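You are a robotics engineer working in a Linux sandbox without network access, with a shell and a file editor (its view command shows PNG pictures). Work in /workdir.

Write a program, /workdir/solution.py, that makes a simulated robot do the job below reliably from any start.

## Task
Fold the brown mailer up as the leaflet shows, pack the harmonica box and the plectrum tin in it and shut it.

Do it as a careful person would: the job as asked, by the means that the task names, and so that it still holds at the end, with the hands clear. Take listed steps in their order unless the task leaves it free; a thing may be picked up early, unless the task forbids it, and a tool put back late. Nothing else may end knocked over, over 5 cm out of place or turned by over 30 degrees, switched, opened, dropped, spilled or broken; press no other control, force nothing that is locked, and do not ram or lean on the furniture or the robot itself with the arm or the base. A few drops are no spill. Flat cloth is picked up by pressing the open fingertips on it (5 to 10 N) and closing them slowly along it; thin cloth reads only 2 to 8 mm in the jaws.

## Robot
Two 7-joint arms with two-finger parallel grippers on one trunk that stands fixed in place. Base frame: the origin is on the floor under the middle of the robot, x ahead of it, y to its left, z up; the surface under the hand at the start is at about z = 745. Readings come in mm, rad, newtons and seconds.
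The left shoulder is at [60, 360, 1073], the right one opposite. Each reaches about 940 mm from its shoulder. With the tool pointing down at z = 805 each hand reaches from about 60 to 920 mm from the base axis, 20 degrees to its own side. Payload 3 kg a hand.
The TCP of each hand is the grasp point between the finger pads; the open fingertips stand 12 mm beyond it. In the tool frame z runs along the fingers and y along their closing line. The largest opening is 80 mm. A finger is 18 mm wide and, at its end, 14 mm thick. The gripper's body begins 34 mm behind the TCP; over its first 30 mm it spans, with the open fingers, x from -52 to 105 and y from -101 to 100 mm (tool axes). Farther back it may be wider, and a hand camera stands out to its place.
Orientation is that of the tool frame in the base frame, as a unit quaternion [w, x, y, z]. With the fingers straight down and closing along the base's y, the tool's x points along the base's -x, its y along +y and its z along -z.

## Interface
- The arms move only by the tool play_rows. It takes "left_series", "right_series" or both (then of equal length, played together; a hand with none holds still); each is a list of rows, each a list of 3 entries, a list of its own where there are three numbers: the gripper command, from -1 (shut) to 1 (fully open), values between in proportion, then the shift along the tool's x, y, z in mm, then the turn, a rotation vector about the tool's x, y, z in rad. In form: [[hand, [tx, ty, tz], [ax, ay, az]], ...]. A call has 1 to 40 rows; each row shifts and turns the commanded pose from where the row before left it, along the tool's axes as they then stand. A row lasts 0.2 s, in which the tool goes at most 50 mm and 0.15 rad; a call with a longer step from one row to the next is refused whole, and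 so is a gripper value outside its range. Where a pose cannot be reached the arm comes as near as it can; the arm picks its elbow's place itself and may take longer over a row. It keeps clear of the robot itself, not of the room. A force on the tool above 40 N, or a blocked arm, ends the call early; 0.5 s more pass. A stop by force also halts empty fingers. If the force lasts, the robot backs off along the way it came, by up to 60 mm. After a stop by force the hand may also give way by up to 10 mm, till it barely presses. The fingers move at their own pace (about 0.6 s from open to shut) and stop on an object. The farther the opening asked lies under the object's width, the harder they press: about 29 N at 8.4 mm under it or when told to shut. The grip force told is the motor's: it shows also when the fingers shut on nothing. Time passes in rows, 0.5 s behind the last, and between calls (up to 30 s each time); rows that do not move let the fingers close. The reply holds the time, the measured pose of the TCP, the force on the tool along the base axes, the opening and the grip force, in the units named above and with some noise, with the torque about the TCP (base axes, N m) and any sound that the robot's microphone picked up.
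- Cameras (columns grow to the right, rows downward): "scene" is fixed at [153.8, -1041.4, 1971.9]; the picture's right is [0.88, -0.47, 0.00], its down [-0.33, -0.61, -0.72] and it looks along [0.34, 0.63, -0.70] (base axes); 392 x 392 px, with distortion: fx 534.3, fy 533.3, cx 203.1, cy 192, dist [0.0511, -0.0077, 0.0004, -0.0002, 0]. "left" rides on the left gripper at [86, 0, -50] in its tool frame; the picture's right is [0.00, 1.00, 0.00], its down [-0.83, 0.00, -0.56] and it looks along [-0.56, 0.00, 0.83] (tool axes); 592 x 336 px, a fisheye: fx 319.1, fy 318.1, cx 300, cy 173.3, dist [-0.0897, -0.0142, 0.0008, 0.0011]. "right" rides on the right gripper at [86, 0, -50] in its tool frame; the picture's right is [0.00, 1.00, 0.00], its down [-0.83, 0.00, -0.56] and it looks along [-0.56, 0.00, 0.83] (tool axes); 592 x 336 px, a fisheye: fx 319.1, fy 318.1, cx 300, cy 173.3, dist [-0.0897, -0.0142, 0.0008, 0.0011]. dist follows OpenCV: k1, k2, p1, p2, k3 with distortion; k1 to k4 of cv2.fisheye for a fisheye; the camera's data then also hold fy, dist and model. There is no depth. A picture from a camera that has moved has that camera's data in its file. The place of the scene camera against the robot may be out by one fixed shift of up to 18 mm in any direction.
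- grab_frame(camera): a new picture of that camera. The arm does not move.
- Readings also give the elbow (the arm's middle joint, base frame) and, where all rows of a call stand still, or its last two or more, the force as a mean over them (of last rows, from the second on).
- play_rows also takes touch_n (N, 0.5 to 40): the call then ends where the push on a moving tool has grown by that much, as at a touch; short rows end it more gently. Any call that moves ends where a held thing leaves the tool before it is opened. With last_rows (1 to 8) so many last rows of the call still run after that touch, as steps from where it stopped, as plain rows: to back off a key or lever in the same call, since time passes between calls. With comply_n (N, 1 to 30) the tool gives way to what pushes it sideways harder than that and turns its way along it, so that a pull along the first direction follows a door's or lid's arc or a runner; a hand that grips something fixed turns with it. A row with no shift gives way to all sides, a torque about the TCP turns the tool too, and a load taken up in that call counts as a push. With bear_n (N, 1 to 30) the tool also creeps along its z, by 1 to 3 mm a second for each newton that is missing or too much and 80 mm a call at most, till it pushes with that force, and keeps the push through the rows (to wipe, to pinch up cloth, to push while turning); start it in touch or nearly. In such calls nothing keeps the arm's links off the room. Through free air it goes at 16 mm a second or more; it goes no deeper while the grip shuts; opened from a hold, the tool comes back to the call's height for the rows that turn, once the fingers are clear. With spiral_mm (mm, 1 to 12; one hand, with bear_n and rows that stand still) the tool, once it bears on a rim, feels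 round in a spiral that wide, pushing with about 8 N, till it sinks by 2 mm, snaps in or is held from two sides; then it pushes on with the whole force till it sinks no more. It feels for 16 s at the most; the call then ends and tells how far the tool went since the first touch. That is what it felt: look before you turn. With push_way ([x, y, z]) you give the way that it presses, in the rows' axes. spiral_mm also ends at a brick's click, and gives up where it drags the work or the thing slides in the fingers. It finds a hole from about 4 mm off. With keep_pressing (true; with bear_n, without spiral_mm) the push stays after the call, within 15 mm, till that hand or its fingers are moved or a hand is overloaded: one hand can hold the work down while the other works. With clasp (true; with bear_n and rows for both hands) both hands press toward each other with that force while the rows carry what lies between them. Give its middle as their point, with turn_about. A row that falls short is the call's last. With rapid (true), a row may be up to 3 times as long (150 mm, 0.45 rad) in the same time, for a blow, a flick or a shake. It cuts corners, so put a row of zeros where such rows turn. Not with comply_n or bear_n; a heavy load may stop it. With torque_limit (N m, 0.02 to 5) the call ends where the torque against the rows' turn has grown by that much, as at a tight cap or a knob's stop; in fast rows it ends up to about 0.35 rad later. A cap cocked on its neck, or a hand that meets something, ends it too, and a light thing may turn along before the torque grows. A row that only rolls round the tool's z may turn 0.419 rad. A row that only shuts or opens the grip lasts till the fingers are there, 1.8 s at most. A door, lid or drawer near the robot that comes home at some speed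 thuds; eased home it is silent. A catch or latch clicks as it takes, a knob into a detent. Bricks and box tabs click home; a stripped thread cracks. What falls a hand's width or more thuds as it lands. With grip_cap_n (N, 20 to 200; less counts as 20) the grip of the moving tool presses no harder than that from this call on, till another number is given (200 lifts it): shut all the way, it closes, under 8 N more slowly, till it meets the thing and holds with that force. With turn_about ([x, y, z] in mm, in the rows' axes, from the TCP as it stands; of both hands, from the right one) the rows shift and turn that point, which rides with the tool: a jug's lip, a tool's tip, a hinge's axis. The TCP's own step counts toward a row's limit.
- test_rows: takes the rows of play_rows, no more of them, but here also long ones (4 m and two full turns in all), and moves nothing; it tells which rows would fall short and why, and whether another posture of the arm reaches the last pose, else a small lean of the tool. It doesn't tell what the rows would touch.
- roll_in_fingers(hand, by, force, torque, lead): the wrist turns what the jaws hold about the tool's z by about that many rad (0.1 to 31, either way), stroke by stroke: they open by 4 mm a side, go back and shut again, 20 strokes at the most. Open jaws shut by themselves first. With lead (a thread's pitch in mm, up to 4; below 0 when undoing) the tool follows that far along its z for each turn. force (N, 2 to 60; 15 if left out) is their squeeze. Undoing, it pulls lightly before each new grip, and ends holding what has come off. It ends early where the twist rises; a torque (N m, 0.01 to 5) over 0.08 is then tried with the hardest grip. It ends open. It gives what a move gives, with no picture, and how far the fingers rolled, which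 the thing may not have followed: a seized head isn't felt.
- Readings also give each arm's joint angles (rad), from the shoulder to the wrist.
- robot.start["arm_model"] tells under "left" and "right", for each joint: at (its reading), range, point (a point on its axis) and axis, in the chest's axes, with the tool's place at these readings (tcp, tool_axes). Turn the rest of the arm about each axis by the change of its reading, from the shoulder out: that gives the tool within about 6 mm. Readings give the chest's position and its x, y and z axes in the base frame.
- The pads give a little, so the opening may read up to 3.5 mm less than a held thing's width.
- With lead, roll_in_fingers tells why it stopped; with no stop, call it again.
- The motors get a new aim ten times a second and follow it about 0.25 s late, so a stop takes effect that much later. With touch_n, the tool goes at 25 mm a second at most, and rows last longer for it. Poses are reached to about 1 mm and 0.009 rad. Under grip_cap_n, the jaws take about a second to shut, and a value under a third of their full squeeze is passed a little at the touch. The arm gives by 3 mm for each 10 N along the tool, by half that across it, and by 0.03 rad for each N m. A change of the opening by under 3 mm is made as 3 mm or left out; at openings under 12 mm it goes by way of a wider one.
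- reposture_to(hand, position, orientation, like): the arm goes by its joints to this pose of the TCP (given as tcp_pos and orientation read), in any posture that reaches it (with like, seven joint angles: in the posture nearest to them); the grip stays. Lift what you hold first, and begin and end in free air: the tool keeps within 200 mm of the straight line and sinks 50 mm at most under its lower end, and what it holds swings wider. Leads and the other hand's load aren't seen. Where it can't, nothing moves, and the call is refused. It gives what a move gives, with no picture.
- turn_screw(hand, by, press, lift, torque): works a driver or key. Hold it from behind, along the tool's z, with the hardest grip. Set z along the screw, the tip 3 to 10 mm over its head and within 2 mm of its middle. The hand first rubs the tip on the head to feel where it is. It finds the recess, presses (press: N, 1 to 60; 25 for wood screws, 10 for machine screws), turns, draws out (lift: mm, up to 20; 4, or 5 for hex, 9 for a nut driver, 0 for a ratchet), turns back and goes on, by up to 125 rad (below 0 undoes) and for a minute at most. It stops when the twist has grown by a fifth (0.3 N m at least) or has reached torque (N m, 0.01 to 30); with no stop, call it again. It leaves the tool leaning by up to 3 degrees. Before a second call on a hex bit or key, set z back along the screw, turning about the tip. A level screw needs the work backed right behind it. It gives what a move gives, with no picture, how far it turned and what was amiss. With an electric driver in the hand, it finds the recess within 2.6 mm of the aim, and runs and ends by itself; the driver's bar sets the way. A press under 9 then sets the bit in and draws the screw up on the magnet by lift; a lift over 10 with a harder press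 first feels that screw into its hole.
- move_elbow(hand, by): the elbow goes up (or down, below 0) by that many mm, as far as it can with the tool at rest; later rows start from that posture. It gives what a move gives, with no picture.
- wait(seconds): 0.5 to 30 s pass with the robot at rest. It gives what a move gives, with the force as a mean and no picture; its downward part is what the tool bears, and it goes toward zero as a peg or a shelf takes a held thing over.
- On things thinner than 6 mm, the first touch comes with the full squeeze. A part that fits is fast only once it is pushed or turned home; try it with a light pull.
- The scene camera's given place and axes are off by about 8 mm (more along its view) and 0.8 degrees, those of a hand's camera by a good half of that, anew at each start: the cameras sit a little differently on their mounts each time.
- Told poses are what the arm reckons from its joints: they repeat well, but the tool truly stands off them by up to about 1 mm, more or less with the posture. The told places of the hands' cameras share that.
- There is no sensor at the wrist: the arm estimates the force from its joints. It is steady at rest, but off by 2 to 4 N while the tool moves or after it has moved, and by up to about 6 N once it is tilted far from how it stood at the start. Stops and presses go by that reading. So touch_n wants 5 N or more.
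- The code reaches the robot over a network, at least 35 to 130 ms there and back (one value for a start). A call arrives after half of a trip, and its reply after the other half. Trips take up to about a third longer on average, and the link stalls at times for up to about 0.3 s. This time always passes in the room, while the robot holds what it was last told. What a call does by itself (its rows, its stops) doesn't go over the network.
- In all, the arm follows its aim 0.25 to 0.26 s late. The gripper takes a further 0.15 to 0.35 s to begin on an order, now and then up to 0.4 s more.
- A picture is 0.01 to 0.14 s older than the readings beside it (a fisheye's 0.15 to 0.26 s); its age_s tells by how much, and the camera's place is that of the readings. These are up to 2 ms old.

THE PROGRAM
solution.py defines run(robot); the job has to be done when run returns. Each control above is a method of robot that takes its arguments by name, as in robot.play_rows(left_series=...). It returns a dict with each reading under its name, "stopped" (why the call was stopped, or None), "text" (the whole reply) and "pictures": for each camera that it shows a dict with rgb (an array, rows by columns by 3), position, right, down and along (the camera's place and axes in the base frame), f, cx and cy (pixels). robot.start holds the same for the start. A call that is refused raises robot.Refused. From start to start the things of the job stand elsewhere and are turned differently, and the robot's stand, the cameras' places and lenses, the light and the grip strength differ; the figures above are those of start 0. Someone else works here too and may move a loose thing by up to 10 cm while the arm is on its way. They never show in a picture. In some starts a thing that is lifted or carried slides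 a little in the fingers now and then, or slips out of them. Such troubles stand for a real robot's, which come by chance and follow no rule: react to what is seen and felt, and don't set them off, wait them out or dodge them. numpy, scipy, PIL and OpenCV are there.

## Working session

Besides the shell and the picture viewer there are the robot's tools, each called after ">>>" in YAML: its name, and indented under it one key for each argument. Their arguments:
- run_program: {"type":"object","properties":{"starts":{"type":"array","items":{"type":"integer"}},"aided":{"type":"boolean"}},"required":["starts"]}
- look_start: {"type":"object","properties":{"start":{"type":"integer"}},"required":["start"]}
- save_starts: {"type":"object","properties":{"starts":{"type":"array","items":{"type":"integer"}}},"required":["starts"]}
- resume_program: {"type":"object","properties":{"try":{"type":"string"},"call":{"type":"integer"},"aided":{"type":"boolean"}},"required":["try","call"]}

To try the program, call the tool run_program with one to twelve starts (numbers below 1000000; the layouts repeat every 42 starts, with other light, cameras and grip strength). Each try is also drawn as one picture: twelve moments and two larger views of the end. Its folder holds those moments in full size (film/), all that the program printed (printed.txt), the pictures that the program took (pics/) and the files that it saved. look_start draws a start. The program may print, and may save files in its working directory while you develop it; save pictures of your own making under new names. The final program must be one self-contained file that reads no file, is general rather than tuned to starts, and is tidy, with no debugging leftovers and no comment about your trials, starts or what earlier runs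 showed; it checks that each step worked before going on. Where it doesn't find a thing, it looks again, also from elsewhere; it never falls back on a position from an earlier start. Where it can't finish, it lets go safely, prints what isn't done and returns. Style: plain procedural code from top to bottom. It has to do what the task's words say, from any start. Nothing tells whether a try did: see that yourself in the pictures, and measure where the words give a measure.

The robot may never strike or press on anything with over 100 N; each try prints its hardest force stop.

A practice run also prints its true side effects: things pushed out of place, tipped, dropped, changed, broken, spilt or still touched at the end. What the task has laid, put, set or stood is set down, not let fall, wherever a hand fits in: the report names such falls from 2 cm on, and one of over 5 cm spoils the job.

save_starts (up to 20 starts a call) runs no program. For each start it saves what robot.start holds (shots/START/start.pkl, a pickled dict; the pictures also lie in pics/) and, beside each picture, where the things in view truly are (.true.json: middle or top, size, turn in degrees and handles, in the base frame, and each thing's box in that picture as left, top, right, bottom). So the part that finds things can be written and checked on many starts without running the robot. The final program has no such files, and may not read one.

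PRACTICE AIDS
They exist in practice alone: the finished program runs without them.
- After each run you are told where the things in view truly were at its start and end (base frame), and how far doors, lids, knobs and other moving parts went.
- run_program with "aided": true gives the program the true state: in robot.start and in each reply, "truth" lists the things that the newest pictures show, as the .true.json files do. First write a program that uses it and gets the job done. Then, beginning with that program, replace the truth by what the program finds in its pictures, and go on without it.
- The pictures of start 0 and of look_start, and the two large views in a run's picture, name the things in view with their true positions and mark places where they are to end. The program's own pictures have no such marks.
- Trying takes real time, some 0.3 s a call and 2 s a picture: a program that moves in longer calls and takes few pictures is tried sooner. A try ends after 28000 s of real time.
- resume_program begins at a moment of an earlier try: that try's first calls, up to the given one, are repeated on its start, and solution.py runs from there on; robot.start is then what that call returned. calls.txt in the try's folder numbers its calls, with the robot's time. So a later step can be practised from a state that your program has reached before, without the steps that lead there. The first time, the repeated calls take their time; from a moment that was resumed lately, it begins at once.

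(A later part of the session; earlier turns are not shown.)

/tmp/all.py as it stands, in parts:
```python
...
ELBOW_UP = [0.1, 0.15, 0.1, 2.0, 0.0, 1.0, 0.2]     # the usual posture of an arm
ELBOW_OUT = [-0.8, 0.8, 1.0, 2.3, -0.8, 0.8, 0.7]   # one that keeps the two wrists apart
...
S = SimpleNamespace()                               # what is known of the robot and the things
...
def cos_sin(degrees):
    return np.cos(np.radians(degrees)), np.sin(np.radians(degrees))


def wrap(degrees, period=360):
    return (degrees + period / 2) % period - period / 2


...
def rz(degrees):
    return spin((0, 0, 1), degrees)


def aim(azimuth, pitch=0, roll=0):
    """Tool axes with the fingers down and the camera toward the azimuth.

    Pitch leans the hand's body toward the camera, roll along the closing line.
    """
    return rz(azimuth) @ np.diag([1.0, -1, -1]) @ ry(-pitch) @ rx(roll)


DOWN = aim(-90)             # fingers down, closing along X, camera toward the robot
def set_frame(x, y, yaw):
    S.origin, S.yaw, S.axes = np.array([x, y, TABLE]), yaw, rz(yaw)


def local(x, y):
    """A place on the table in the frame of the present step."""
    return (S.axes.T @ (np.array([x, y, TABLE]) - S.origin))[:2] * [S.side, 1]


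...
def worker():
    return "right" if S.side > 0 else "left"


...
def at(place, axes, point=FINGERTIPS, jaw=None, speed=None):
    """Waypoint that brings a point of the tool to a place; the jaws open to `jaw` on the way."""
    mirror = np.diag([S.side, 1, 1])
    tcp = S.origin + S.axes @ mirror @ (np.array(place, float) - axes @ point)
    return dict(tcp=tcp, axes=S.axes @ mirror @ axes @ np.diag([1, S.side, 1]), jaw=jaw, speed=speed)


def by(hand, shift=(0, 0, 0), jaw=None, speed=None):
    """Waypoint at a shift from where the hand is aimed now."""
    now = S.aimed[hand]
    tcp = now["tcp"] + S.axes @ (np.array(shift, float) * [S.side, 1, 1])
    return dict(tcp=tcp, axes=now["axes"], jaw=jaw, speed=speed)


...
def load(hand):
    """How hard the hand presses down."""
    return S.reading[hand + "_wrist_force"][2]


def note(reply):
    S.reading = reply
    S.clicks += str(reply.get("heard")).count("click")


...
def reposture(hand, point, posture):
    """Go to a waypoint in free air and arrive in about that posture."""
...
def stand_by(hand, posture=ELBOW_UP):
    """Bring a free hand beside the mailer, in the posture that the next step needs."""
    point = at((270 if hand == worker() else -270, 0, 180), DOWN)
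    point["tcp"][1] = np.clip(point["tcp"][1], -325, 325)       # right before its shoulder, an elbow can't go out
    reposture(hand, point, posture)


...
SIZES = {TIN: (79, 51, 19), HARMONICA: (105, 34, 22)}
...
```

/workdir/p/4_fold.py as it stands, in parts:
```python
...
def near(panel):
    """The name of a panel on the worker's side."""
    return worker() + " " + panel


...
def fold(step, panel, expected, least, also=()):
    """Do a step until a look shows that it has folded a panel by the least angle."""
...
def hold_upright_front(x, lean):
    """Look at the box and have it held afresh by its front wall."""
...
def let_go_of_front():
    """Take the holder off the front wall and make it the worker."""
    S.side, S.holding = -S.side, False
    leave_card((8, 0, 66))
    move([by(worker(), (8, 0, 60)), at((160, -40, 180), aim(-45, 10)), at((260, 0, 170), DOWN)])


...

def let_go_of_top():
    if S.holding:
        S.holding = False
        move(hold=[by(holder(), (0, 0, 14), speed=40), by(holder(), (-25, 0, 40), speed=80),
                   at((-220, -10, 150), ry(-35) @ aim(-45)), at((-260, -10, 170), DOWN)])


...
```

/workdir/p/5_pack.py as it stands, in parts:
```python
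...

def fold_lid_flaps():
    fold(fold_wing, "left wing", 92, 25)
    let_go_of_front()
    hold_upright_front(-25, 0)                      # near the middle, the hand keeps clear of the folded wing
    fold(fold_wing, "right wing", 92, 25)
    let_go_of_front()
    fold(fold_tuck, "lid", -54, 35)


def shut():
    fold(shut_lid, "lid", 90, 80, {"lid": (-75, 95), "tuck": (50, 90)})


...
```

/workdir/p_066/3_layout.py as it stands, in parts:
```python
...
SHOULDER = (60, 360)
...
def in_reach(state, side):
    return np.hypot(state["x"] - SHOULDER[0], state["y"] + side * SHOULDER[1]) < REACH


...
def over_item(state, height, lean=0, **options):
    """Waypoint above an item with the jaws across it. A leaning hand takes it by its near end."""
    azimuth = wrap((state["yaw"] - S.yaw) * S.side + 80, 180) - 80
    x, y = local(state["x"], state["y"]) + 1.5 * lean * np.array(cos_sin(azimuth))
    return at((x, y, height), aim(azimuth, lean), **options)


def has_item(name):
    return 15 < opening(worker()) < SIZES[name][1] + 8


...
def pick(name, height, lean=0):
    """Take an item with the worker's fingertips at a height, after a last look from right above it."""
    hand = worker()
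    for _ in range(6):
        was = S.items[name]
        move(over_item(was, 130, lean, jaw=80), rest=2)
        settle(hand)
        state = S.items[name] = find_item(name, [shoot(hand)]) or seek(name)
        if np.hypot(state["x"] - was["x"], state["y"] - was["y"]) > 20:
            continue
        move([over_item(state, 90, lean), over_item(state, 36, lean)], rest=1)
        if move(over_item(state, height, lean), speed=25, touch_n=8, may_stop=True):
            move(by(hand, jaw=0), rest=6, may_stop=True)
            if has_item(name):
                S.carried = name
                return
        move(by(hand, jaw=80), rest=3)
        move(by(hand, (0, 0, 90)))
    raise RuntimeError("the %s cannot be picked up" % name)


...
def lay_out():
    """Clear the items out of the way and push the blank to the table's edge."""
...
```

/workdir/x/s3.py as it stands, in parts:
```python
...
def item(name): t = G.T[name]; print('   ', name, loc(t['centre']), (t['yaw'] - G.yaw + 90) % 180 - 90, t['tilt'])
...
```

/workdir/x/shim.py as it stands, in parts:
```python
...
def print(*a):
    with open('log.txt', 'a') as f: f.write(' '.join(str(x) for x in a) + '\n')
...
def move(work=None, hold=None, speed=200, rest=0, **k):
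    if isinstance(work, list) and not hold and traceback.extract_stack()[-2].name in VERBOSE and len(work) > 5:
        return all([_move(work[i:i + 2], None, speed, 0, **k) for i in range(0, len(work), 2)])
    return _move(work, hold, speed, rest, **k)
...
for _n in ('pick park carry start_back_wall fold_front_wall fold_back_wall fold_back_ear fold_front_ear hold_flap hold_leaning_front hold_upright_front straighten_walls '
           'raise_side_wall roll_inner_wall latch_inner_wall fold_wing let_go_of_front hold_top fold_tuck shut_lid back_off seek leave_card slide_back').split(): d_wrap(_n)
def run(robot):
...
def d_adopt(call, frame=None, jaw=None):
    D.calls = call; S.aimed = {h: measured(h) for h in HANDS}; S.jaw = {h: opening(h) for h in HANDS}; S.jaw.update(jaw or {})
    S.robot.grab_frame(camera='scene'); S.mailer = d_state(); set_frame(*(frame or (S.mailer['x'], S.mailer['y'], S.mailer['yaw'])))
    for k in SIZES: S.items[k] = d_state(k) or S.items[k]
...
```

```bash
cd /workdir; python3 - <<'E'
f='p/3_layout.py'; s=open(f).read()
s=s.replace('''def has_item(name):''','''def draw_near(name):
    """Stretch out, press on an item's near edge and draw it toward the shoulder."""
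    item, (length, width, height) = S.items[name], SIZES[name]
    way = np.array([SHOULDER[0] - item["x"], -S.side * SHOULDER[1] - item["y"]])
    way /= np.linalg.norm(way)
    edge = 1 / np.max(np.abs(way @ rz(item["yaw"])[:2, :2]) / [length / 2 - 11, width / 2 - 11])
    axes = aim(wrap((np.degrees(np.arctan2(way[1], way[0])) - S.yaw) * S.side - (S.side < 0) * 180), 30)

    def tip(drawn, above, speed=None):
        return at((*local(*([item["x"], item["y"]] + (edge + drawn) * way)), height + above), axes, (8.8, 0, 12), 0, speed)

    move([tip(120, 110), tip(30, 40), tip(0, 7, 60)], rest=3, may_stop=True)
    move([tip(0, -2.5, 10), tip(120, -2.5, 40)], may_stop=True)
    move([by(worker(), (0, 0, 20), speed=40), tip(130, 110)])
    S.items[name] = dict(item, x=item["x"] + 100 * way[0], y=item["y"] + 100 * way[1])


def has_item(name):''')
s=s.replace('''        was = S.items[name]
        move(over_item(was, 130, lean, jaw=80), rest=2)
''','''        point = over_item(S.items[name], height, lean)
        if not in_reach(dict(zip("xy", point["tcp"] - 190 * point["axes"][:, 2])), S.side):
            draw_near(name)
        was = S.items[name]
        move(over_item(was, 130, lean, jaw=80), rest=2)
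''')
open(f,'w').write(s)
f='p/4_fold.py'; s=open(f).read()
s=s.replace('''def let_go_of_top():''','''def fold_near_wing():
    """Seen against the lid, a wing shows no angle; a look only tells that it no longer sticks out."""
    fold(fold_wing, near("wing"), 92, 25)
    S.mailer[near("wing")] = 92
    let_go_of_front()


def let_go_of_top():''')
open(f,'w').write(s)
f='p/5_pack.py'; s=open(f).read()
a=s.index('def fold_lid_flaps'); b=s.index('def shut():')
s=s[:a]+'''def fold_lid_flaps():
    fold_near_wing()
    hold_upright_front(-25, 0)                      # near the middle, the hand keeps clear of the folded wing
    fold_near_wing()
    fold(fold_tuck, "lid", -54, 35)


'''+s[b:]
open(f,'w').write(s)
f='x/shim.py'; s=open(f).read()
s=s.replace("slide_back')","draw_near')")
open(f,'w').write(s)
E
cat > x/e.py <<'E'
def fold_end_walls():
    d_adopt(16); set_frame(520, 0, -90); S.side = 1
    lay_out()
E
sed -n 7,18p runs/068_start464/calls.txt; ./mk extra=x/e.py resume=068_start464:1 last=2 verbose=draw_near
```

```text
7 10.5 s play_rows
8 13.2 s play_rows
9 13.3 s grab_frame
10 15.0 s play_rows
11 16.8 s play_rows
12 19.4 s play_rows
13 21.3 s play_rows
14 22.5 s play_rows
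15 23.6 s play_rows
16 23.6 s grab_frame
17 25.0 s play_rows
18 25.7 s play_rows
resume 068_start464 call 6
```

```bash
cd /workdir; python3 - <<'E'
f='p/3_layout.py'; s=open(f).read()
a=s.index('def draw_near'); b=s.index('def has_item')
s=s[:a]+'''def draw_near(name):
    """Stretch out, press on an item's near edge and draw it toward the shoulder."""
    item, (length, width, height) = S.items[name], SIZES[name]
    middle = local(item["x"], item["y"])
    x, y = local(SHOULDER[0], -S.side * SHOULDER[1]) - middle
    azimuth = np.degrees(np.arctan2(y, x))
    c, s = cos_sin(azimuth - (item["yaw"] - S.yaw) * S.side)
    edge = 1 / max(abs(c) / (length / 2 - 11), abs(s) / (width / 2 - 11))

    def tip(drawn, above, speed=None):
        x, y = middle + (edge + drawn) * np.array(cos_sin(azimuth))
        return at((x, y, height + above), aim(azimuth, 30), (8.8, 0, 12), 0, speed)

    move([tip(120, 110), tip(30, 40), tip(0, 7, 60)], rest=3, may_stop=True)
    move([tip(0, -2.5, 10), tip(120, -2.5, 40)], may_stop=True)
    move([by(worker(), (0, 0, 20), speed=40), tip(130, 110)])
    S.items[name] = dict(item, **dict(zip("xy", tip(80 - edge, 0)["tcp"])))


'''+s[b:]
open(f,'w').write(s)
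E
./mk extra=x/e.py resume=068_start464:1 last=2 verbose=draw_near
```

```text
resume 068_start464 call 6
```

>>> resume_program:
  try: "068_start464"
  call: 16
  aided: true

```text
start 464: the program ran to its end; ended at 116 s after 59 calls; force stops 0; side effects: none; picture: runs/069_start464/film.png
truly, at the start (base frame, mm): brown mailer middle [567.0, -18.0, 746.0], turned -81.0 degrees; harmonica box middle [798.0, 248.0, 756.0], turned 63.0 degrees; brown mailer inside top [571.0, -17.0, 748.0], turned -81.0 degrees; plectrum tin middle [887.0, -199.0, 754.0], turned 26.0 degrees; brown mailer right inner wall middle [596.0, -205.0, 746.0], turned to 0.0 degrees (shut 90.0, open 0.0); brown mailer right wall top middle [591.0, -171.0, 746.0], turned to 0.0 degrees (shut 90.0, open 0.0); brown mailer right outer wall middle [585.0, -136.0, 746.0], turned to -0.0 degrees (shut 90.0, open 0.0); reel nut middle [540.0, -405.0, 752.0], turned -90.0 degrees; brown mailer right front ear middle [498.0, -140.0, 746.0], turned to -0.0 degrees (shut 90.0, open 0.0); reel table middle [615.0, -420.0, 752.0], turned -90.0 degrees; brown mailer right back ear middle [669.0, -113.0, 746.0], turned to 0.0 degrees (shut 90.0, open 0.0); playback head middle [490.0, -485.0, 765.0], turned -90.0 degrees; brown mailer left inner wall middle [538.0, 169.0, 746.0], turned to 0.0 degrees (shut 90.0, open 0.0); roller cap middle [560.0, -500.0, 751.0], turned -90.0 degrees; guide roller middle [625.0, -500.0, 754.0], turned -90.0 degrees; brown mailer left wall top middle [543.0, 135.0, 746.0], turned to 0.0 degrees (shut 90.0, open 0.0)
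truly, at the end (base frame, mm): brown mailer middle [508.0, 0.0, 747.0], turned -90.0 degrees; harmonica box middle [680.0, 243.0, 756.0], turned -90.0 degrees; brown mailer inside top [512.0, 0.0, 748.0], turned -90.0 degrees; plectrum tin middle [689.0, -288.0, 754.0], turned 90.0 degrees; brown mailer left wall top middle [509.0, 155.0, 747.0], turned to 0.0 degrees (shut 90.0, open 0.0); brown mailer left inner wall middle [509.0, 189.0, 747.0], turned to 0.0 degrees (shut 90.0, open 0.0); brown mailer right inner wall middle [507.0, -189.0, 747.0], turned to 0.0 degrees (shut 90.0, open 0.0); brown mailer left outer wall middle [509.0, 120.0, 747.0], turned to 0.0 degrees (shut 90.0, open 0.0); brown mailer right wall top middle [508.0, -155.0, 747.0], turned to 0.0 degrees (shut 90.0, open 0.0); brown mailer left back ear middle [595.0, 110.0, 747.0], turned to 0.2 degrees (shut 90.0, open 0.0); brown mailer right outer wall middle [508.0, -120.0, 747.0], turned to -0.0 degrees (shut 90.0, open 0.0); brown mailer right back ear middle [594.0, -110.0, 747.0], turned to 0.5 degrees (shut 90.0, open 0.0); brown mailer left front ear middle [422.0, 110.0, 747.0], turned to 0.0 degrees (shut 90.0, open 0.0); brown mailer right front ear middle [421.0, -109.0, 747.0], turned to 0.0 degrees (shut 90.0, open 0.0); brown mailer left lid wing middle [683.0, 100.0, 747.0], turned to 0.0 degrees (shut 90.0, open 0.0); brown mailer right lid wing middle [683.0, -101.0, 747.0], turned to 0.0 degrees (shut 90.0, open 0.0)
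truly, parts that move: brown mailer right inner wall turns from 90 (shut) to 0 (open) degrees: 0 at the start, 0 to 0 on the way, 0 at the end; brown mailer right wall top turns from 90 (shut) to 0 (open) degrees: 0 at the start, 0 to 0 on the way, 0 at the end; brown mailer right outer wall turns from 90 (shut) to 0 (open) degrees: -0 at the start, -0 to -0 on the way, -0 at the end; brown mailer right front ear turns from 90 (shut) to 0 (open) degrees: -0 at the start, -0 to -0 on the way, 0 at the end; brown mailer right back ear turns from 90 (shut) to 0 (open) degrees: 0 at the start, 0 to 0.5 on the way, 0.5 at the end; brown mailer left inner wall turns from 90 (shut) to 0 (open) degrees: 0 at the start, 0 to 0 on the way, 0 at the end; brown mailer left wall top turns from 90 (shut) to 0 (open) degrees: 0 at the start, 0 to 0 on the way, 0 at the end; brown mailer left front ear turns from 90 (shut) to 0 (open) degrees: -0 at the start, -0 to -0 on the way, 0 at the end
```

```bash
cd /workdir; head -30 runs/069_start464/log.txt | cut -c1-170; python3 - <<'E'
import pickle,numpy as np
for e in pickle.load(open('runs/069_start464/rec.pkl','rb'))[:8]: print(e['call'],e['r']['right_tcp_pos'],e['r']['right_wrist_force'],e['T']['plectrum tin']['centre'],e['T']['plectrum tin']['yaw'])
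E
```

```text
#### step 1 fold_end_walls from call 6
   !! call 19 ['right hand : row 10 (row 10: the arm is stretched; short by 12.0 mm and 0.0 rad)']
   !! call 20 ['right hand : row 1 (row 1: the arm is stretched; short by 11.0 mm and 0.0 rad)']
   !! call 21 ['right hand : row 1 (row 1: the arm is stretched; short by 11.0 mm and 0.0 rad)']
   !! call 22 ['right hand : row 1 (row 1: the arm is stretched; short by 11.0 mm and 0.0 rad)']
22 30s       . M18,47,0 y9 t0
   !! call 23 ['right hand : row 3 (row 3: the arm is stretched; short by 4.0 mm and 0.0 rad)']
   !! call 24 ['right hand : row 1 (row 1: the arm is stretched; short by 5.0 mm and 0.0 rad)']
   !! call 25 ['right hand : row 1 (row 1: the arm is stretched; short by 6.0 mm and 0.0 rad)']
   !! call 26 ['right hand : row 1 (row 1: the arm is stretched; short by 8.0 mm and 0.0 rad)']
   !! call 27 ['right hand : row 1 (row 1: the arm is stretched; short by 9.0 mm and 0.0 rad)']
   !! call 28 ['right hand : row 1 (row 1: the arm is stretched; short by 10.0 mm and 0.0 rad)']
   !! call 29 ['right hand : row 1 (row 1: the arm is stretched; short by 12.0 mm and 0.0 rad)']
   !! call 30 ['right hand : row 1 (row 1: the arm is stretched; short by 13.0 mm and 0.0 rad)']
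   !! call 31 ['right hand : row 1 (row 1: the arm is stretched; short by 7.0 mm and 0.0 rad)']
32 41s       . M18,47,0 y9 t0
33 42s       . M18,47,0 y9 t0
33 42s     draw_near plec M18,47,0 y9 t0
      item plec 0.2,-0.2,-0.1 true [863.0, -240.0, 754.0] 0
      item plec -1.2,0.5,0.4 true [863.0, -240.0, 754.0] 0
40 51s   pick plec |r w50.6 M18,47,0 y9 t0
41 54s   carry |r w50.6 M18,47,0 y9 t0
   !! call 42 ['stopped in row 4 (right hand): the force on the tool changed by as much as was asked; the commanded pose now l']
44 59s park plec M18,47,0 y9 t0
      blank [567. -18. -81.] 0.4,-0.2,-0.1
      item harm -1.4,-0.7,-0.2 true [798.0, 248.0, 756.0] 0
56 81s   pick- harm |l w33.1 M0,0,0 y9 t0
57 86s   carry- |l w33.1 M0,0,0 y9 t0
   !! call 58 ['stopped in row 4 (left hand): the force on the tool changed by as much as was asked; the commanded pose now li']
60 91s park- harm M0,0,0 y9 t0
18 [863.5, -210.1, 887.1] [1.4, -0.5, 1.3] [970.0, -224.0, 754.0] 25.0
22 [935.0, -229.5, 793.7] [2.0, -0.1, 0.3] [970.0, -224.0, 754.0] 25.0
32 [823.2, -245.1, 779.1] [2.7, 1.4, 5.0] [863.0, -240.0, 754.0] 24.0
33 [812.4, -246.8, 888.2] [0.7, 0.9, 0.7] [863.0, -240.0, 754.0] 24.0
34 [867.9, -246.2, 887.1] [1.0, 0.8, 1.9] [863.0, -240.0, 754.0] 24.0
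36 [838.3, -249.6, 886.3] [0.7, 0.2, -0.6] [863.0, -240.0, 754.0] 24.0
38 [839.9, -250.8, 792.0] [-0.3, -0.5, 1.2] [863.0, -240.0, 754.0] 24.0
39 [839.4, -250.9, 766.1] [0.2, 0.8, 1.6] [863.0, -240.0, 754.0] 24.0
```

```bash
cd /workdir; cat > x/e.py <<'E'
def survey():
    for x, y, side in ((485, 0, 1), (520, 50, 1), (470, -30, 1), (480, 50, -1), (480, 0, -1)):
        set_frame(x, y, -90); S.side = side; h = worker()
        move(hold=at((-430, -60, 300), aim(-150)))
        stand_by(h, ELBOW_OUT)
        move([at((60, -56, 140), aim(0)), at((160, -40, 180), aim(-45, 10)), at((260, 0, 170), DOWN), at((190, -30, 250), aim(-30))], rest=1)
        def show(tag): print(tag, '%.1f' % S.reading['time_s'], np.array(S.reading[h + '_joint angles']), np.array(S.reading[h + '_elbow']), np.array(S.reading[h + '_tcp_pos']))
        show('out')
        note(S.robot.move_elbow(hand=h, by=400)); show('elb')
        reposture(h, at((320, -10, 190), DOWN), ELBOW_UP); show('up ')
E
./mk extra=x/e.py last=1
```

```text
(no output)
```

>>> run_program:
  starts: [475]
  aided: true

```text
start 475: the program ran to its end; ended at 99 s after 25 calls; force stops 0; side effects: none; picture: runs/070_start475/film.png
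truly, at the start (base frame, mm): brown mailer middle [510.0, -28.0, 746.0], turned -76.0 degrees; harmonica box middle [726.0, 166.0, 756.0], turned 172.0 degrees; brown mailer inside top [514.0, -27.0, 748.0], turned -76.0 degrees; plectrum tin middle [589.0, -330.0, 754.0], turned 67.0 degrees; brown mailer right inner wall middle [555.0, -212.0, 746.0], turned to 0.0 degrees (shut 90.0, open 0.0); brown mailer right wall top middle [547.0, -179.0, 746.0], turned to 0.0 degrees (shut 90.0, open 0.0); brown mailer right outer wall middle [538.0, -145.0, 746.0], turned to -0.0 degrees (shut 90.0, open 0.0); brown mailer left back ear middle [568.0, 99.0, 746.0], turned to 0.0 degrees (shut 90.0, open 0.0); brown mailer right front ear middle [452.0, -156.0, 746.0], turned to -0.0 degrees (shut 90.0, open 0.0); brown mailer left wall top middle [473.0, 122.0, 746.0], turned to 0.0 degrees (shut 90.0, open 0.0); brown mailer left inner wall middle [465.0, 155.0, 746.0], turned to 0.0 degrees (shut 90.0, open 0.0); brown mailer left outer wall middle [481.0, 88.0, 746.0], turned to -0.0 degrees (shut 90.0, open 0.0); brown mailer left lid wing middle [656.0, 111.0, 746.0], turned to 0.0 degrees (shut 90.0, open 0.0); brown mailer right back ear middle [620.0, -115.0, 746.0], turned to 0.0 degrees (shut 90.0, open 0.0); brown mailer back wall middle [595.0, -7.0, 746.0], turned to -0.0 degrees (shut 90.0, open 0.0); brown mailer front wall middle [425.0, -49.0, 746.0], turned to 0.0 degrees (shut 90.0, open 0.0)
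truly, at the end (base frame, mm): brown mailer middle [510.0, -28.0, 746.0], turned -76.0 degrees; harmonica box middle [726.0, 166.0, 756.0], turned 172.0 degrees; brown mailer inside top [514.0, -27.0, 748.0], turned -76.0 degrees; plectrum tin middle [589.0, -330.0, 754.0], turned 67.0 degrees; brown mailer left inner wall middle [465.0, 155.0, 746.0], turned to 0.0 degrees (shut 90.0, open 0.0); brown mailer left wall top middle [473.0, 122.0, 746.0], turned to 0.0 degrees (shut 90.0, open 0.0); reel nut middle [440.0, -455.0, 752.0], turned -90.0 degrees; brown mailer left outer wall middle [481.0, 88.0, 746.0], turned to -0.0 degrees (shut 90.0, open 0.0); playback head middle [390.0, -535.0, 765.0], turned -90.0 degrees; brown mailer left back ear middle [568.0, 99.0, 746.0], turned to 0.0 degrees (shut 90.0, open 0.0); reel table middle [515.0, -470.0, 752.0], turned -90.0 degrees; erase head middle [390.0, -575.0, 765.0], turned -90.0 degrees; roller cap middle [460.0, -550.0, 751.0], turned -90.0 degrees; brown mailer left front ear middle [399.0, 58.0, 746.0], turned to -0.0 degrees (shut 90.0, open 0.0); guide roller middle [525.0, -550.0, 754.0], turned -90.0 degrees; brown mailer left lid wing middle [656.0, 111.0, 746.0], turned to 0.0 degrees (shut 90.0, open 0.0)
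truly, parts that move: brown mailer right inner wall turns from 90 (shut) to 0 (open) degrees: 0 at the start, 0 to 0 on the way, 0 at the end; brown mailer right wall top turns from 90 (shut) to 0 (open) degrees: 0 at the start, 0 to 0 on the way, 0 at the end; brown mailer right outer wall turns from 90 (shut) to 0 (open) degrees: -0 at the start, -0 to -0 on the way, -0 at the end; brown mailer left back ear turns from 90 (shut) to 0 (open) degrees: 0 at the start, 0 to 0 on the way, 0 at the end; brown mailer right front ear turns from 90 (shut) to 0 (open) degrees: -0 at the start, -0 to -0 on the way, -0 at the end; brown mailer left wall top turns from 90 (shut) to 0 (open) degrees: 0 at the start, 0 to 0 on the way, 0 at the end; brown mailer left inner wall turns from 90 (shut) to 0 (open) degrees: 0 at the start, 0 to 0 on the way, 0 at the end; brown mailer left outer wall turns from 90 (shut) to 0 (open) degrees: -0 at the start, -0 to -0 on the way, -0 at the end
```

```bash
cd /workdir && cat runs/070_start475/log.txt | tail -60 && cat x/e.py
```

```text
#### step 0 survey from call 0
out 13.6 [-1.3  1.2  1.9  2.4 -1.1  1.5  0.2] [ 223.1 -611.  1203.9] [ 454.7 -190.1 1007.7]
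   !! call 4 ['right hand : row 1']
elb 15.9 [-2.3  0.3  2.7  2.5 -0.2  0.9 -0.5] [  74.  -402.9 1395.9] [ 455.1 -189.7 1007.8]
up  20.8 [-0.  -0.2  0.1  2.6  0.   0.7  0.1] [  80.9 -350.8 1399. ] [ 474.6 -319.7  946.7]
out 33.6 [-1.2  0.6  1.8  2.3 -0.7  1.1 -0.1] [ 193.9 -492.1 1340.1] [ 489.8 -140.3 1007.7]
   !! call 9 ['right hand : row 1']
elb 35.3 [-1.8  0.2  2.3  2.4 -0.2  0.9 -0.5] [ 120.9 -374.9 1393.9] [ 489.6 -140.2 1007.3]
up  39.6 [ 0.1 -0.1  0.1  2.5  0.   0.7  0.2] [ 117.9 -346.  1393.8] [ 510.1 -270.4  946.8]
out 51.9 [-1.4  1.3  1.9  2.5 -1.1  1.5  0.1] [ 194.1 -632.1 1195. ] [ 439.9 -220.7 1007.7]
   !! call 14 ['right hand : row 1']
elb 54.0 [-2.2  0.4  2.5  2.6 -0.3  0.9 -0.5] [  62.1 -444.  1389. ] [ 439.9 -219.7 1007.6]
up  58.6 [-0.1 -0.2  0.1  2.7  0.1  0.7 -0. ] [  65.  -349.  1398.9] [ 460.2 -350.3  947.2]
out 72.4 [-1.4  1.3  1.9  2.5 -1.1  1.6  0.1] [ 186.9  638.  1187. ] [ 449.9  239.3 1007.5]
   !! call 19 ['left hand : row 1']
elb 74.6 [-2.3  0.4  2.6  2.6 -0.3  0.9 -0.6] [  54.9  430.1 1392.1] [ 449.9  240.2 1007.8]
up  79.7 [-0.1 -0.2  0.1  2.7  0.   0.7 -0. ] [  75.9  355.  1399. ] [470.3 370.1 947.1]
out 91.8 [-1.3  1.2  1.9  2.5 -1.1  1.5  0.2] [ 221.2  611.9 1204. ] [ 449.4  189.8 1008. ]
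   !! call 24 ['left hand : row 1']
elb 94.2 [-2.3  0.3  2.8  2.6 -0.1  0.9 -0.5] [  66.1  398.2 1396.9] [ 449.5  189.5 1007.8]
up  99.3 [ 0.  -0.2  0.1  2.7  0.   0.7  0.1] [  76.1  352.1 1398.9] [469.6 319.5 947.5]
CRASH Traceback (most recent call last):
  File "solution.py", line 1773, in run
    print('#### step', i, step.__name__, 'from call', D.calls); globals()[step.__name__]()
                                                                ~~~~~~~~~~~~~~~~~~~~~~~~^^
  File "solution.py", line 1707, in g
    if after: out = after(out, *a, **k)
                    ~~~~~^^^^^^^^^^^^^^
  File "solution.py", line 1750, in d_survey
    print('      edge %.0f place' % S.edge, [int(v) for v in S.place.values()], d_diff(S.mailer, d_state())); return out
                                    ^^^^^^
AttributeError: 'types.SimpleNamespace' object has no attribute 'edge'

def survey():
    for x, y, side in ((485, 0, 1), (520, 50, 1), (470, -30, 1), (480, 50, -1), (480, 0, -1)):
        set_frame(x, y, -90); S.side = side; h = worker()
        move(hold=at((-430, -60, 300), aim(-150)))
        stand_by(h, ELBOW_OUT)
        move([at((60, -56, 140), aim(0)), at((160, -40, 180), aim(-45, 10)), at((260, 0, 170), DOWN), at((190, -30, 250), aim(-30))], rest=1)
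        def show(tag): print(tag, '%.1f' % S.reading['time_s'], np.array(S.reading[h + '_joint angles']), np.array(S.reading[h + '_elbow']), np.array(S.reading[h + '_tcp_pos']))
        show('out')
        note(S.robot.move_elbow(hand=h, by=400)); show('elb')
        reposture(h, at((320, -10, 190), DOWN), ELBOW_UP); show('up ')
```

```bash
cd /workdir && cat p/1_base.py
```

```text
"""Fold the brown mailer, pack the harmonica box and the plectrum tin in it, and shut it.

Lengths are in mm and angles in degrees. Moves are given in the mailer's frame: the origin lies on
the table under the middle of its floor, X points to its right wall, Y to its lid and Z up. Each
step is written for the right side, where the right hand is the worker and the left the holder;
S.side = -1 mirrors it. A step that fails raises RuntimeError.
"""
import re
from types import SimpleNamespace

import cv2
import numpy as np
from scipy.spatial.transform import Rotation

TABLE = 745.0
HANDS = ("left", "right")
ROW_TIME = 0.2
STIFFNESS = 2.7                                     # N for each mm that a hand is aimed into a thing
GRIP = 22                                           # N; no grip is harder than that
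ELBOW_UP = [0.1, 0.15, 0.1, 2.0, 0.0, 1.0, 0.2]     # the usual posture of an arm
ELBOW_OUT = [-0.8, 0.8, 1.0, 2.3, -0.8, 0.8, 0.7]   # one that keeps the two wrists apart
ELBOW_IN = [-1.4, -0.9, 1.5, 2.4, 1.0, 1.1, -0.5]   # one that lets the hand lean outward near the trunk
FINGERTIPS = (0, 0, 12)                             # points of the tool frame
TCP = (0, 0, 0)
FINGER = 13.2                                       # thickness of a fingertip

S = SimpleNamespace()                               # what is known of the robot and the things


# ---------------------------------------------------------------- geometry

def cos_sin(degrees):
    return np.cos(np.radians(degrees)), np.sin(np.radians(degrees))


def wrap(degrees, period=360):
    return (degrees + period / 2) % period - period / 2


def spin(axis, degrees):
    """Rotation matrix about a unit vector."""
    x, y, z = axis
    cross = np.array([[0, -z, y], [z, 0, -x], [-y, x, 0]], float)
    c, s = cos_sin(degrees)
    return np.eye(3) + s * cross + (1 - c) * cross @ cross


def rx(degrees):
    return spin((1, 0, 0), degrees)


def ry(degrees):
    return spin((0, 1, 0), degrees)


def rz(degrees):
    return spin((0, 0, 1), degrees)


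def aim(azimuth, pitch=0, roll=0):
    """Tool axes with the fingers down and the camera toward the azimuth.

    Pitch leans the hand's body toward the camera, roll along the closing line.
    """
    return rz(azimuth) @ np.diag([1.0, -1, -1]) @ ry(-pitch) @ rx(roll)


DOWN = aim(-90)             # fingers down, closing along X, camera toward the robot


def set_frame(x, y, yaw):
    S.origin, S.yaw, S.axes = np.array([x, y, TABLE]), yaw, rz(yaw)


def local(x, y):
    """A place on the table in the frame of the present step."""
    return (S.axes.T @ (np.array([x, y, TABLE]) - S.origin))[:2] * [S.side, 1]


# ---------------------------------------------------------------- moving the hands

def worker():
    return "right" if S.side > 0 else "left"


def holder():
    return "left" if S.side > 0 else "right"


def at(place, axes, point=FINGERTIPS, jaw=None, speed=None):
    """Waypoint that brings a point of the tool to a place; the jaws open to `jaw` on the way."""
    mirror = np.diag([S.side, 1, 1])
    tcp = S.origin + S.axes @ mirror @ (np.array(place, float) - axes @ point)
    return dict(tcp=tcp, axes=S.axes @ mirror @ axes @ np.diag([1, S.side, 1]), jaw=jaw, speed=speed)


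def by(hand, shift=(0, 0, 0), jaw=None, speed=None):
    """Waypoint at a shift from where the hand is aimed now."""
    now = S.aimed[hand]
    tcp = now["tcp"] + S.axes @ (np.array(shift, float) * [S.side, 1, 1])
    return dict(tcp=tcp, axes=now["axes"], jaw=jaw, speed=speed)


def mirrored(point):
    """The same waypoint for the other hand, on the mailer's other side."""
    mirror = S.axes @ np.diag([-1, 1, 1]) @ S.axes.T
    return dict(point, tcp=S.origin + mirror @ (point["tcp"] - S.origin),
                axes=mirror @ point["axes"] @ np.diag([1, -1, 1]))


def measured(hand):
    axes = Rotation.from_quat(np.roll(S.reading[hand + "_orientation"], -1)).as_matrix()
    return dict(tcp=np.array(S.reading[hand + "_tcp_pos"], float), axes=axes)


def opening(hand):
    return S.reading[hand + "_grip_width"]


def load(hand):
    """How hard the hand presses down."""
    return S.reading[hand + "_wrist_force"][2]


def note(reply):
    S.reading = reply
    S.clicks += str(reply.get("heard")).count("click")


def distance(start, end):
    """The shift and the turn (rad) from one pose to another."""
    return np.linalg.norm(end["tcp"] - start["tcp"]), Rotation.from_matrix(start["axes"].T @ end["axes"]).magnitude()


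def part_way(start, end, part):
    turn = Rotation.from_matrix(start["axes"].T @ end["axes"]).as_rotvec()
    return dict(end, tcp=start["tcp"] + part * (end["tcp"] - start["tcp"]),
                axes=start["axes"] @ Rotation.from_rotvec(turn * part).as_matrix(), speed=None)


def count_rows(hand, path, speed):
    """How many rows each leg of a path takes."""
    counts = []
    for last, point in zip([S.aimed[hand], *path], path):
        stride = (point["speed"] or speed) * ROW_TIME
        shift, turn = distance(last, point)
        counts.append(max(1, int(np.ceil(max(shift / stride, turn / min(0.14, stride / 150)) - 1e-6))))
    return counts


def poses_along(hand, path, counts):
    """The pose and the opening at the end of each row."""
    poses, jaw = [], S.jaw[hand]
    for last, point, count in zip([S.aimed[hand], *path], path, counts):
        jaw = jaw if point["jaw"] is None else float(point["jaw"])
        poses += [dict(part_way(last, point, row / count), jaw=jaw) for row in range(1, count + 1)]
    return poses


def plan(paths, speed, rest):
    """Equally many poses for each hand. Paths with equally many waypoints keep in step."""
    counts = {hand: count_rows(hand, path, speed) for hand, path in paths.items()}
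    if len(counts) == 2 and len(counts["left"]) == len(counts["right"]):
        counts = dict.fromkeys(HANDS, np.maximum(counts["left"], counts["right"]))
    poses = {hand: poses_along(hand, path, counts[hand]) for hand, path in paths.items()}
    total = max(map(len, poses.values()), default=0) + rest
    return {hand: row + row[-1:] * (total - len(row)) for hand, row in poses.items()}


def rows_toward(hand, poses):
    """Rows that follow the poses as closely as a row's limits allow, and where each one ends."""
    rows, ends = [], [S.aimed[hand]]
    for pose in poses:
        last = ends[-1]
        shift, turn = distance(last, pose)
        ends.append(part_way(last, pose, 1 / max(1, shift / 49, turn / 0.148)))
        rows.append([pose["jaw"] / 40 - 1, (last["axes"].T @ (ends[-1]["tcp"] - last["tcp"])).tolist(),
                     Rotation.from_matrix(last["axes"].T @ ends[-1]["axes"]).as_rotvec().tolist()])
    return rows, ends[1:]


def play(poses, **options):
    """Play the poses of one or both hands and strike off those reached. Returns why they were cut short, or None."""
    while any(poses.values()):
        series, ends = {}, {}
        for hand in poses:
            series[hand + "_series"], ends[hand] = rows_toward(hand, poses[hand][:40])
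        note(S.robot.play_rows(**series, grip_cap_n=GRIP, **options))
        stop = S.reading["stopped"]
        short = {key.split()[0]: text for key, text in S.reading.items() if "out of reach" in key}
        rows = re.findall(r"\d+", stop or " ".join(short.values()))
        for hand in poses:
            done = min(int(rows[0]) if rows else 40, len(ends[hand]))
            S.aimed[hand] = ends[hand][done - 1]
            S.jaw[hand] = S.aimed[hand]["jaw"]
            del poses[hand][:done - bool(stop)]
        if stop:
            S.aimed = {hand: measured(hand) for hand in HANDS}
            return stop
        # A call ends with the first row that falls short; one that nearly gets there is good enough.
        missed = [distance(measured(hand), S.aimed[hand])[0] for hand in short]
        for hand in poses:
            if hand in short or distance(measured(hand), S.aimed[hand])[1] > 0.1:
                settle(hand)
        if max(missed, default=0) > 15:
            return "a place is out of reach"
    return None


def held_press():
    """The path that takes the holder back to its present aim; a stop of either hand lets its press off."""
    return {holder(): [dict(S.aimed[holder()], jaw=None, speed=8)]} if S.holding else {}


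def move(work=None, hold=None, speed=200, rest=0, may_stop=False, **options):
    """Take the worker and the holder along their waypoints, then stand still for `rest` rows.

    After a jolt that stops them they go on gently, unless a stop is allowed for.
    Returns whether the end was reached.
    """
    poses = plan({hand: [path] if isinstance(path, dict) else path
                  for hand, path in ((worker(), work), (holder(), hold)) if path}, speed, rest)
    held = {} if hold else held_press()
    for tries_left in (2, 1, 0):
        trouble = play(poses, **options)
        if not trouble:
            return True
        play(plan(held, 8, 1))
        if may_stop:
            return False
        if not tries_left or play(plan({hand: poses[hand][:1] for hand in poses}, 12, 1)):
            break
    raise RuntimeError("a move was cut short: %s" % trouble)


def move_hand(hand, path, **options):
    return move(**{"work" if hand == worker() else "hold": path}, **options)


def settle(hand):
    """With the hand at rest in free air, drop any offset between its aim and its place."""
    now = measured(hand)
    shift, turn = distance(now, S.aimed[hand])
    S.aimed[hand] = dict(tcp=(now if shift > 1.5 else S.aimed[hand])["tcp"],
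                         axes=(now if turn > 0.02 else S.aimed[hand])["axes"])


def reposture(hand, point, posture):
    """Go to a waypoint in free air and arrive in about that posture."""
    orientation, held = np.roll(Rotation.from_matrix(point["axes"]).as_quat(), 1), held_press()
    for _ in range(2):
        try:
            note(S.robot.reposture_to(hand=hand, position=point["tcp"].tolist(),
                                      orientation=orientation.tolist(), like=posture))
        except S.robot.Refused:
            break
        if not S.reading["stopped"]:
            S.aimed[hand] = point
            return settle(hand)
        S.aimed = {hand: measured(hand) for hand in HANDS}
        play(plan(held, 8, 1))
    move_hand(hand, point, rest=2)
    return settle(hand)


def stand_by(hand, posture=ELBOW_UP):
    """Bring a free hand beside the mailer, in the posture that the next step needs."""
    point = at((270 if hand == worker() else -270, 0, 180), DOWN)
    point["tcp"][1] = np.clip(point["tcp"][1], -325, 325)       # right before its shoulder, an elbow can't go out
    reposture(hand, point, posture)


def leave_card(away):
    """Let go of a panel and draw the fingers off it by a shift.

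    Thin card can cling to a finger and come along. Then it is put back and let go again.
    """
    there = by(worker(), speed=40)
    for _ in range(4):
        move(by(worker(), jaw=24), rest=4, may_stop=True)
        move(by(worker(), away), speed=60, may_stop=True)
        move(by(worker(), jaw=0), rest=4, may_stop=True)
        if opening(worker()) < 1.5:
            return
        move(there, rest=1, may_stop=True)
    raise RuntimeError("the card clings to a finger")


def bear_down(force):
    """Lower the holder from 7 mm above the card until it presses on it with the force. Returns whether it does."""
    hand = holder()
    free = load(hand)
    move(hold=by(hand, (0, 0, -7 - 0.6 * force / STIFFNESS)), speed=10, rest=2)
    for _ in range(3):
        missing = force - (load(hand) - free)
        if abs(missing) < 2.5:
            break
        move(hold=by(hand, (0, 0, -np.clip(missing / STIFFNESS, -3, 3))), speed=8, rest=2)
    return abs(force - (load(hand) - free)) < 6


def require(condition, trouble):
    if not condition:
        raise RuntimeError(trouble)


def begin(robot):
    S.robot, S.reading, S.clicks, S.side = robot, robot.start, 0, 1
    S.aimed = {hand: measured(hand) for hand in HANDS}
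    S.jaw = dict.fromkeys(HANDS, 80.0)
    S.green, S.mount = {}, dict.fromkeys(HANDS, np.zeros(6))
    S.items, S.carried, S.holding = {}, None, False
    set_frame(500, 0, -90)
```

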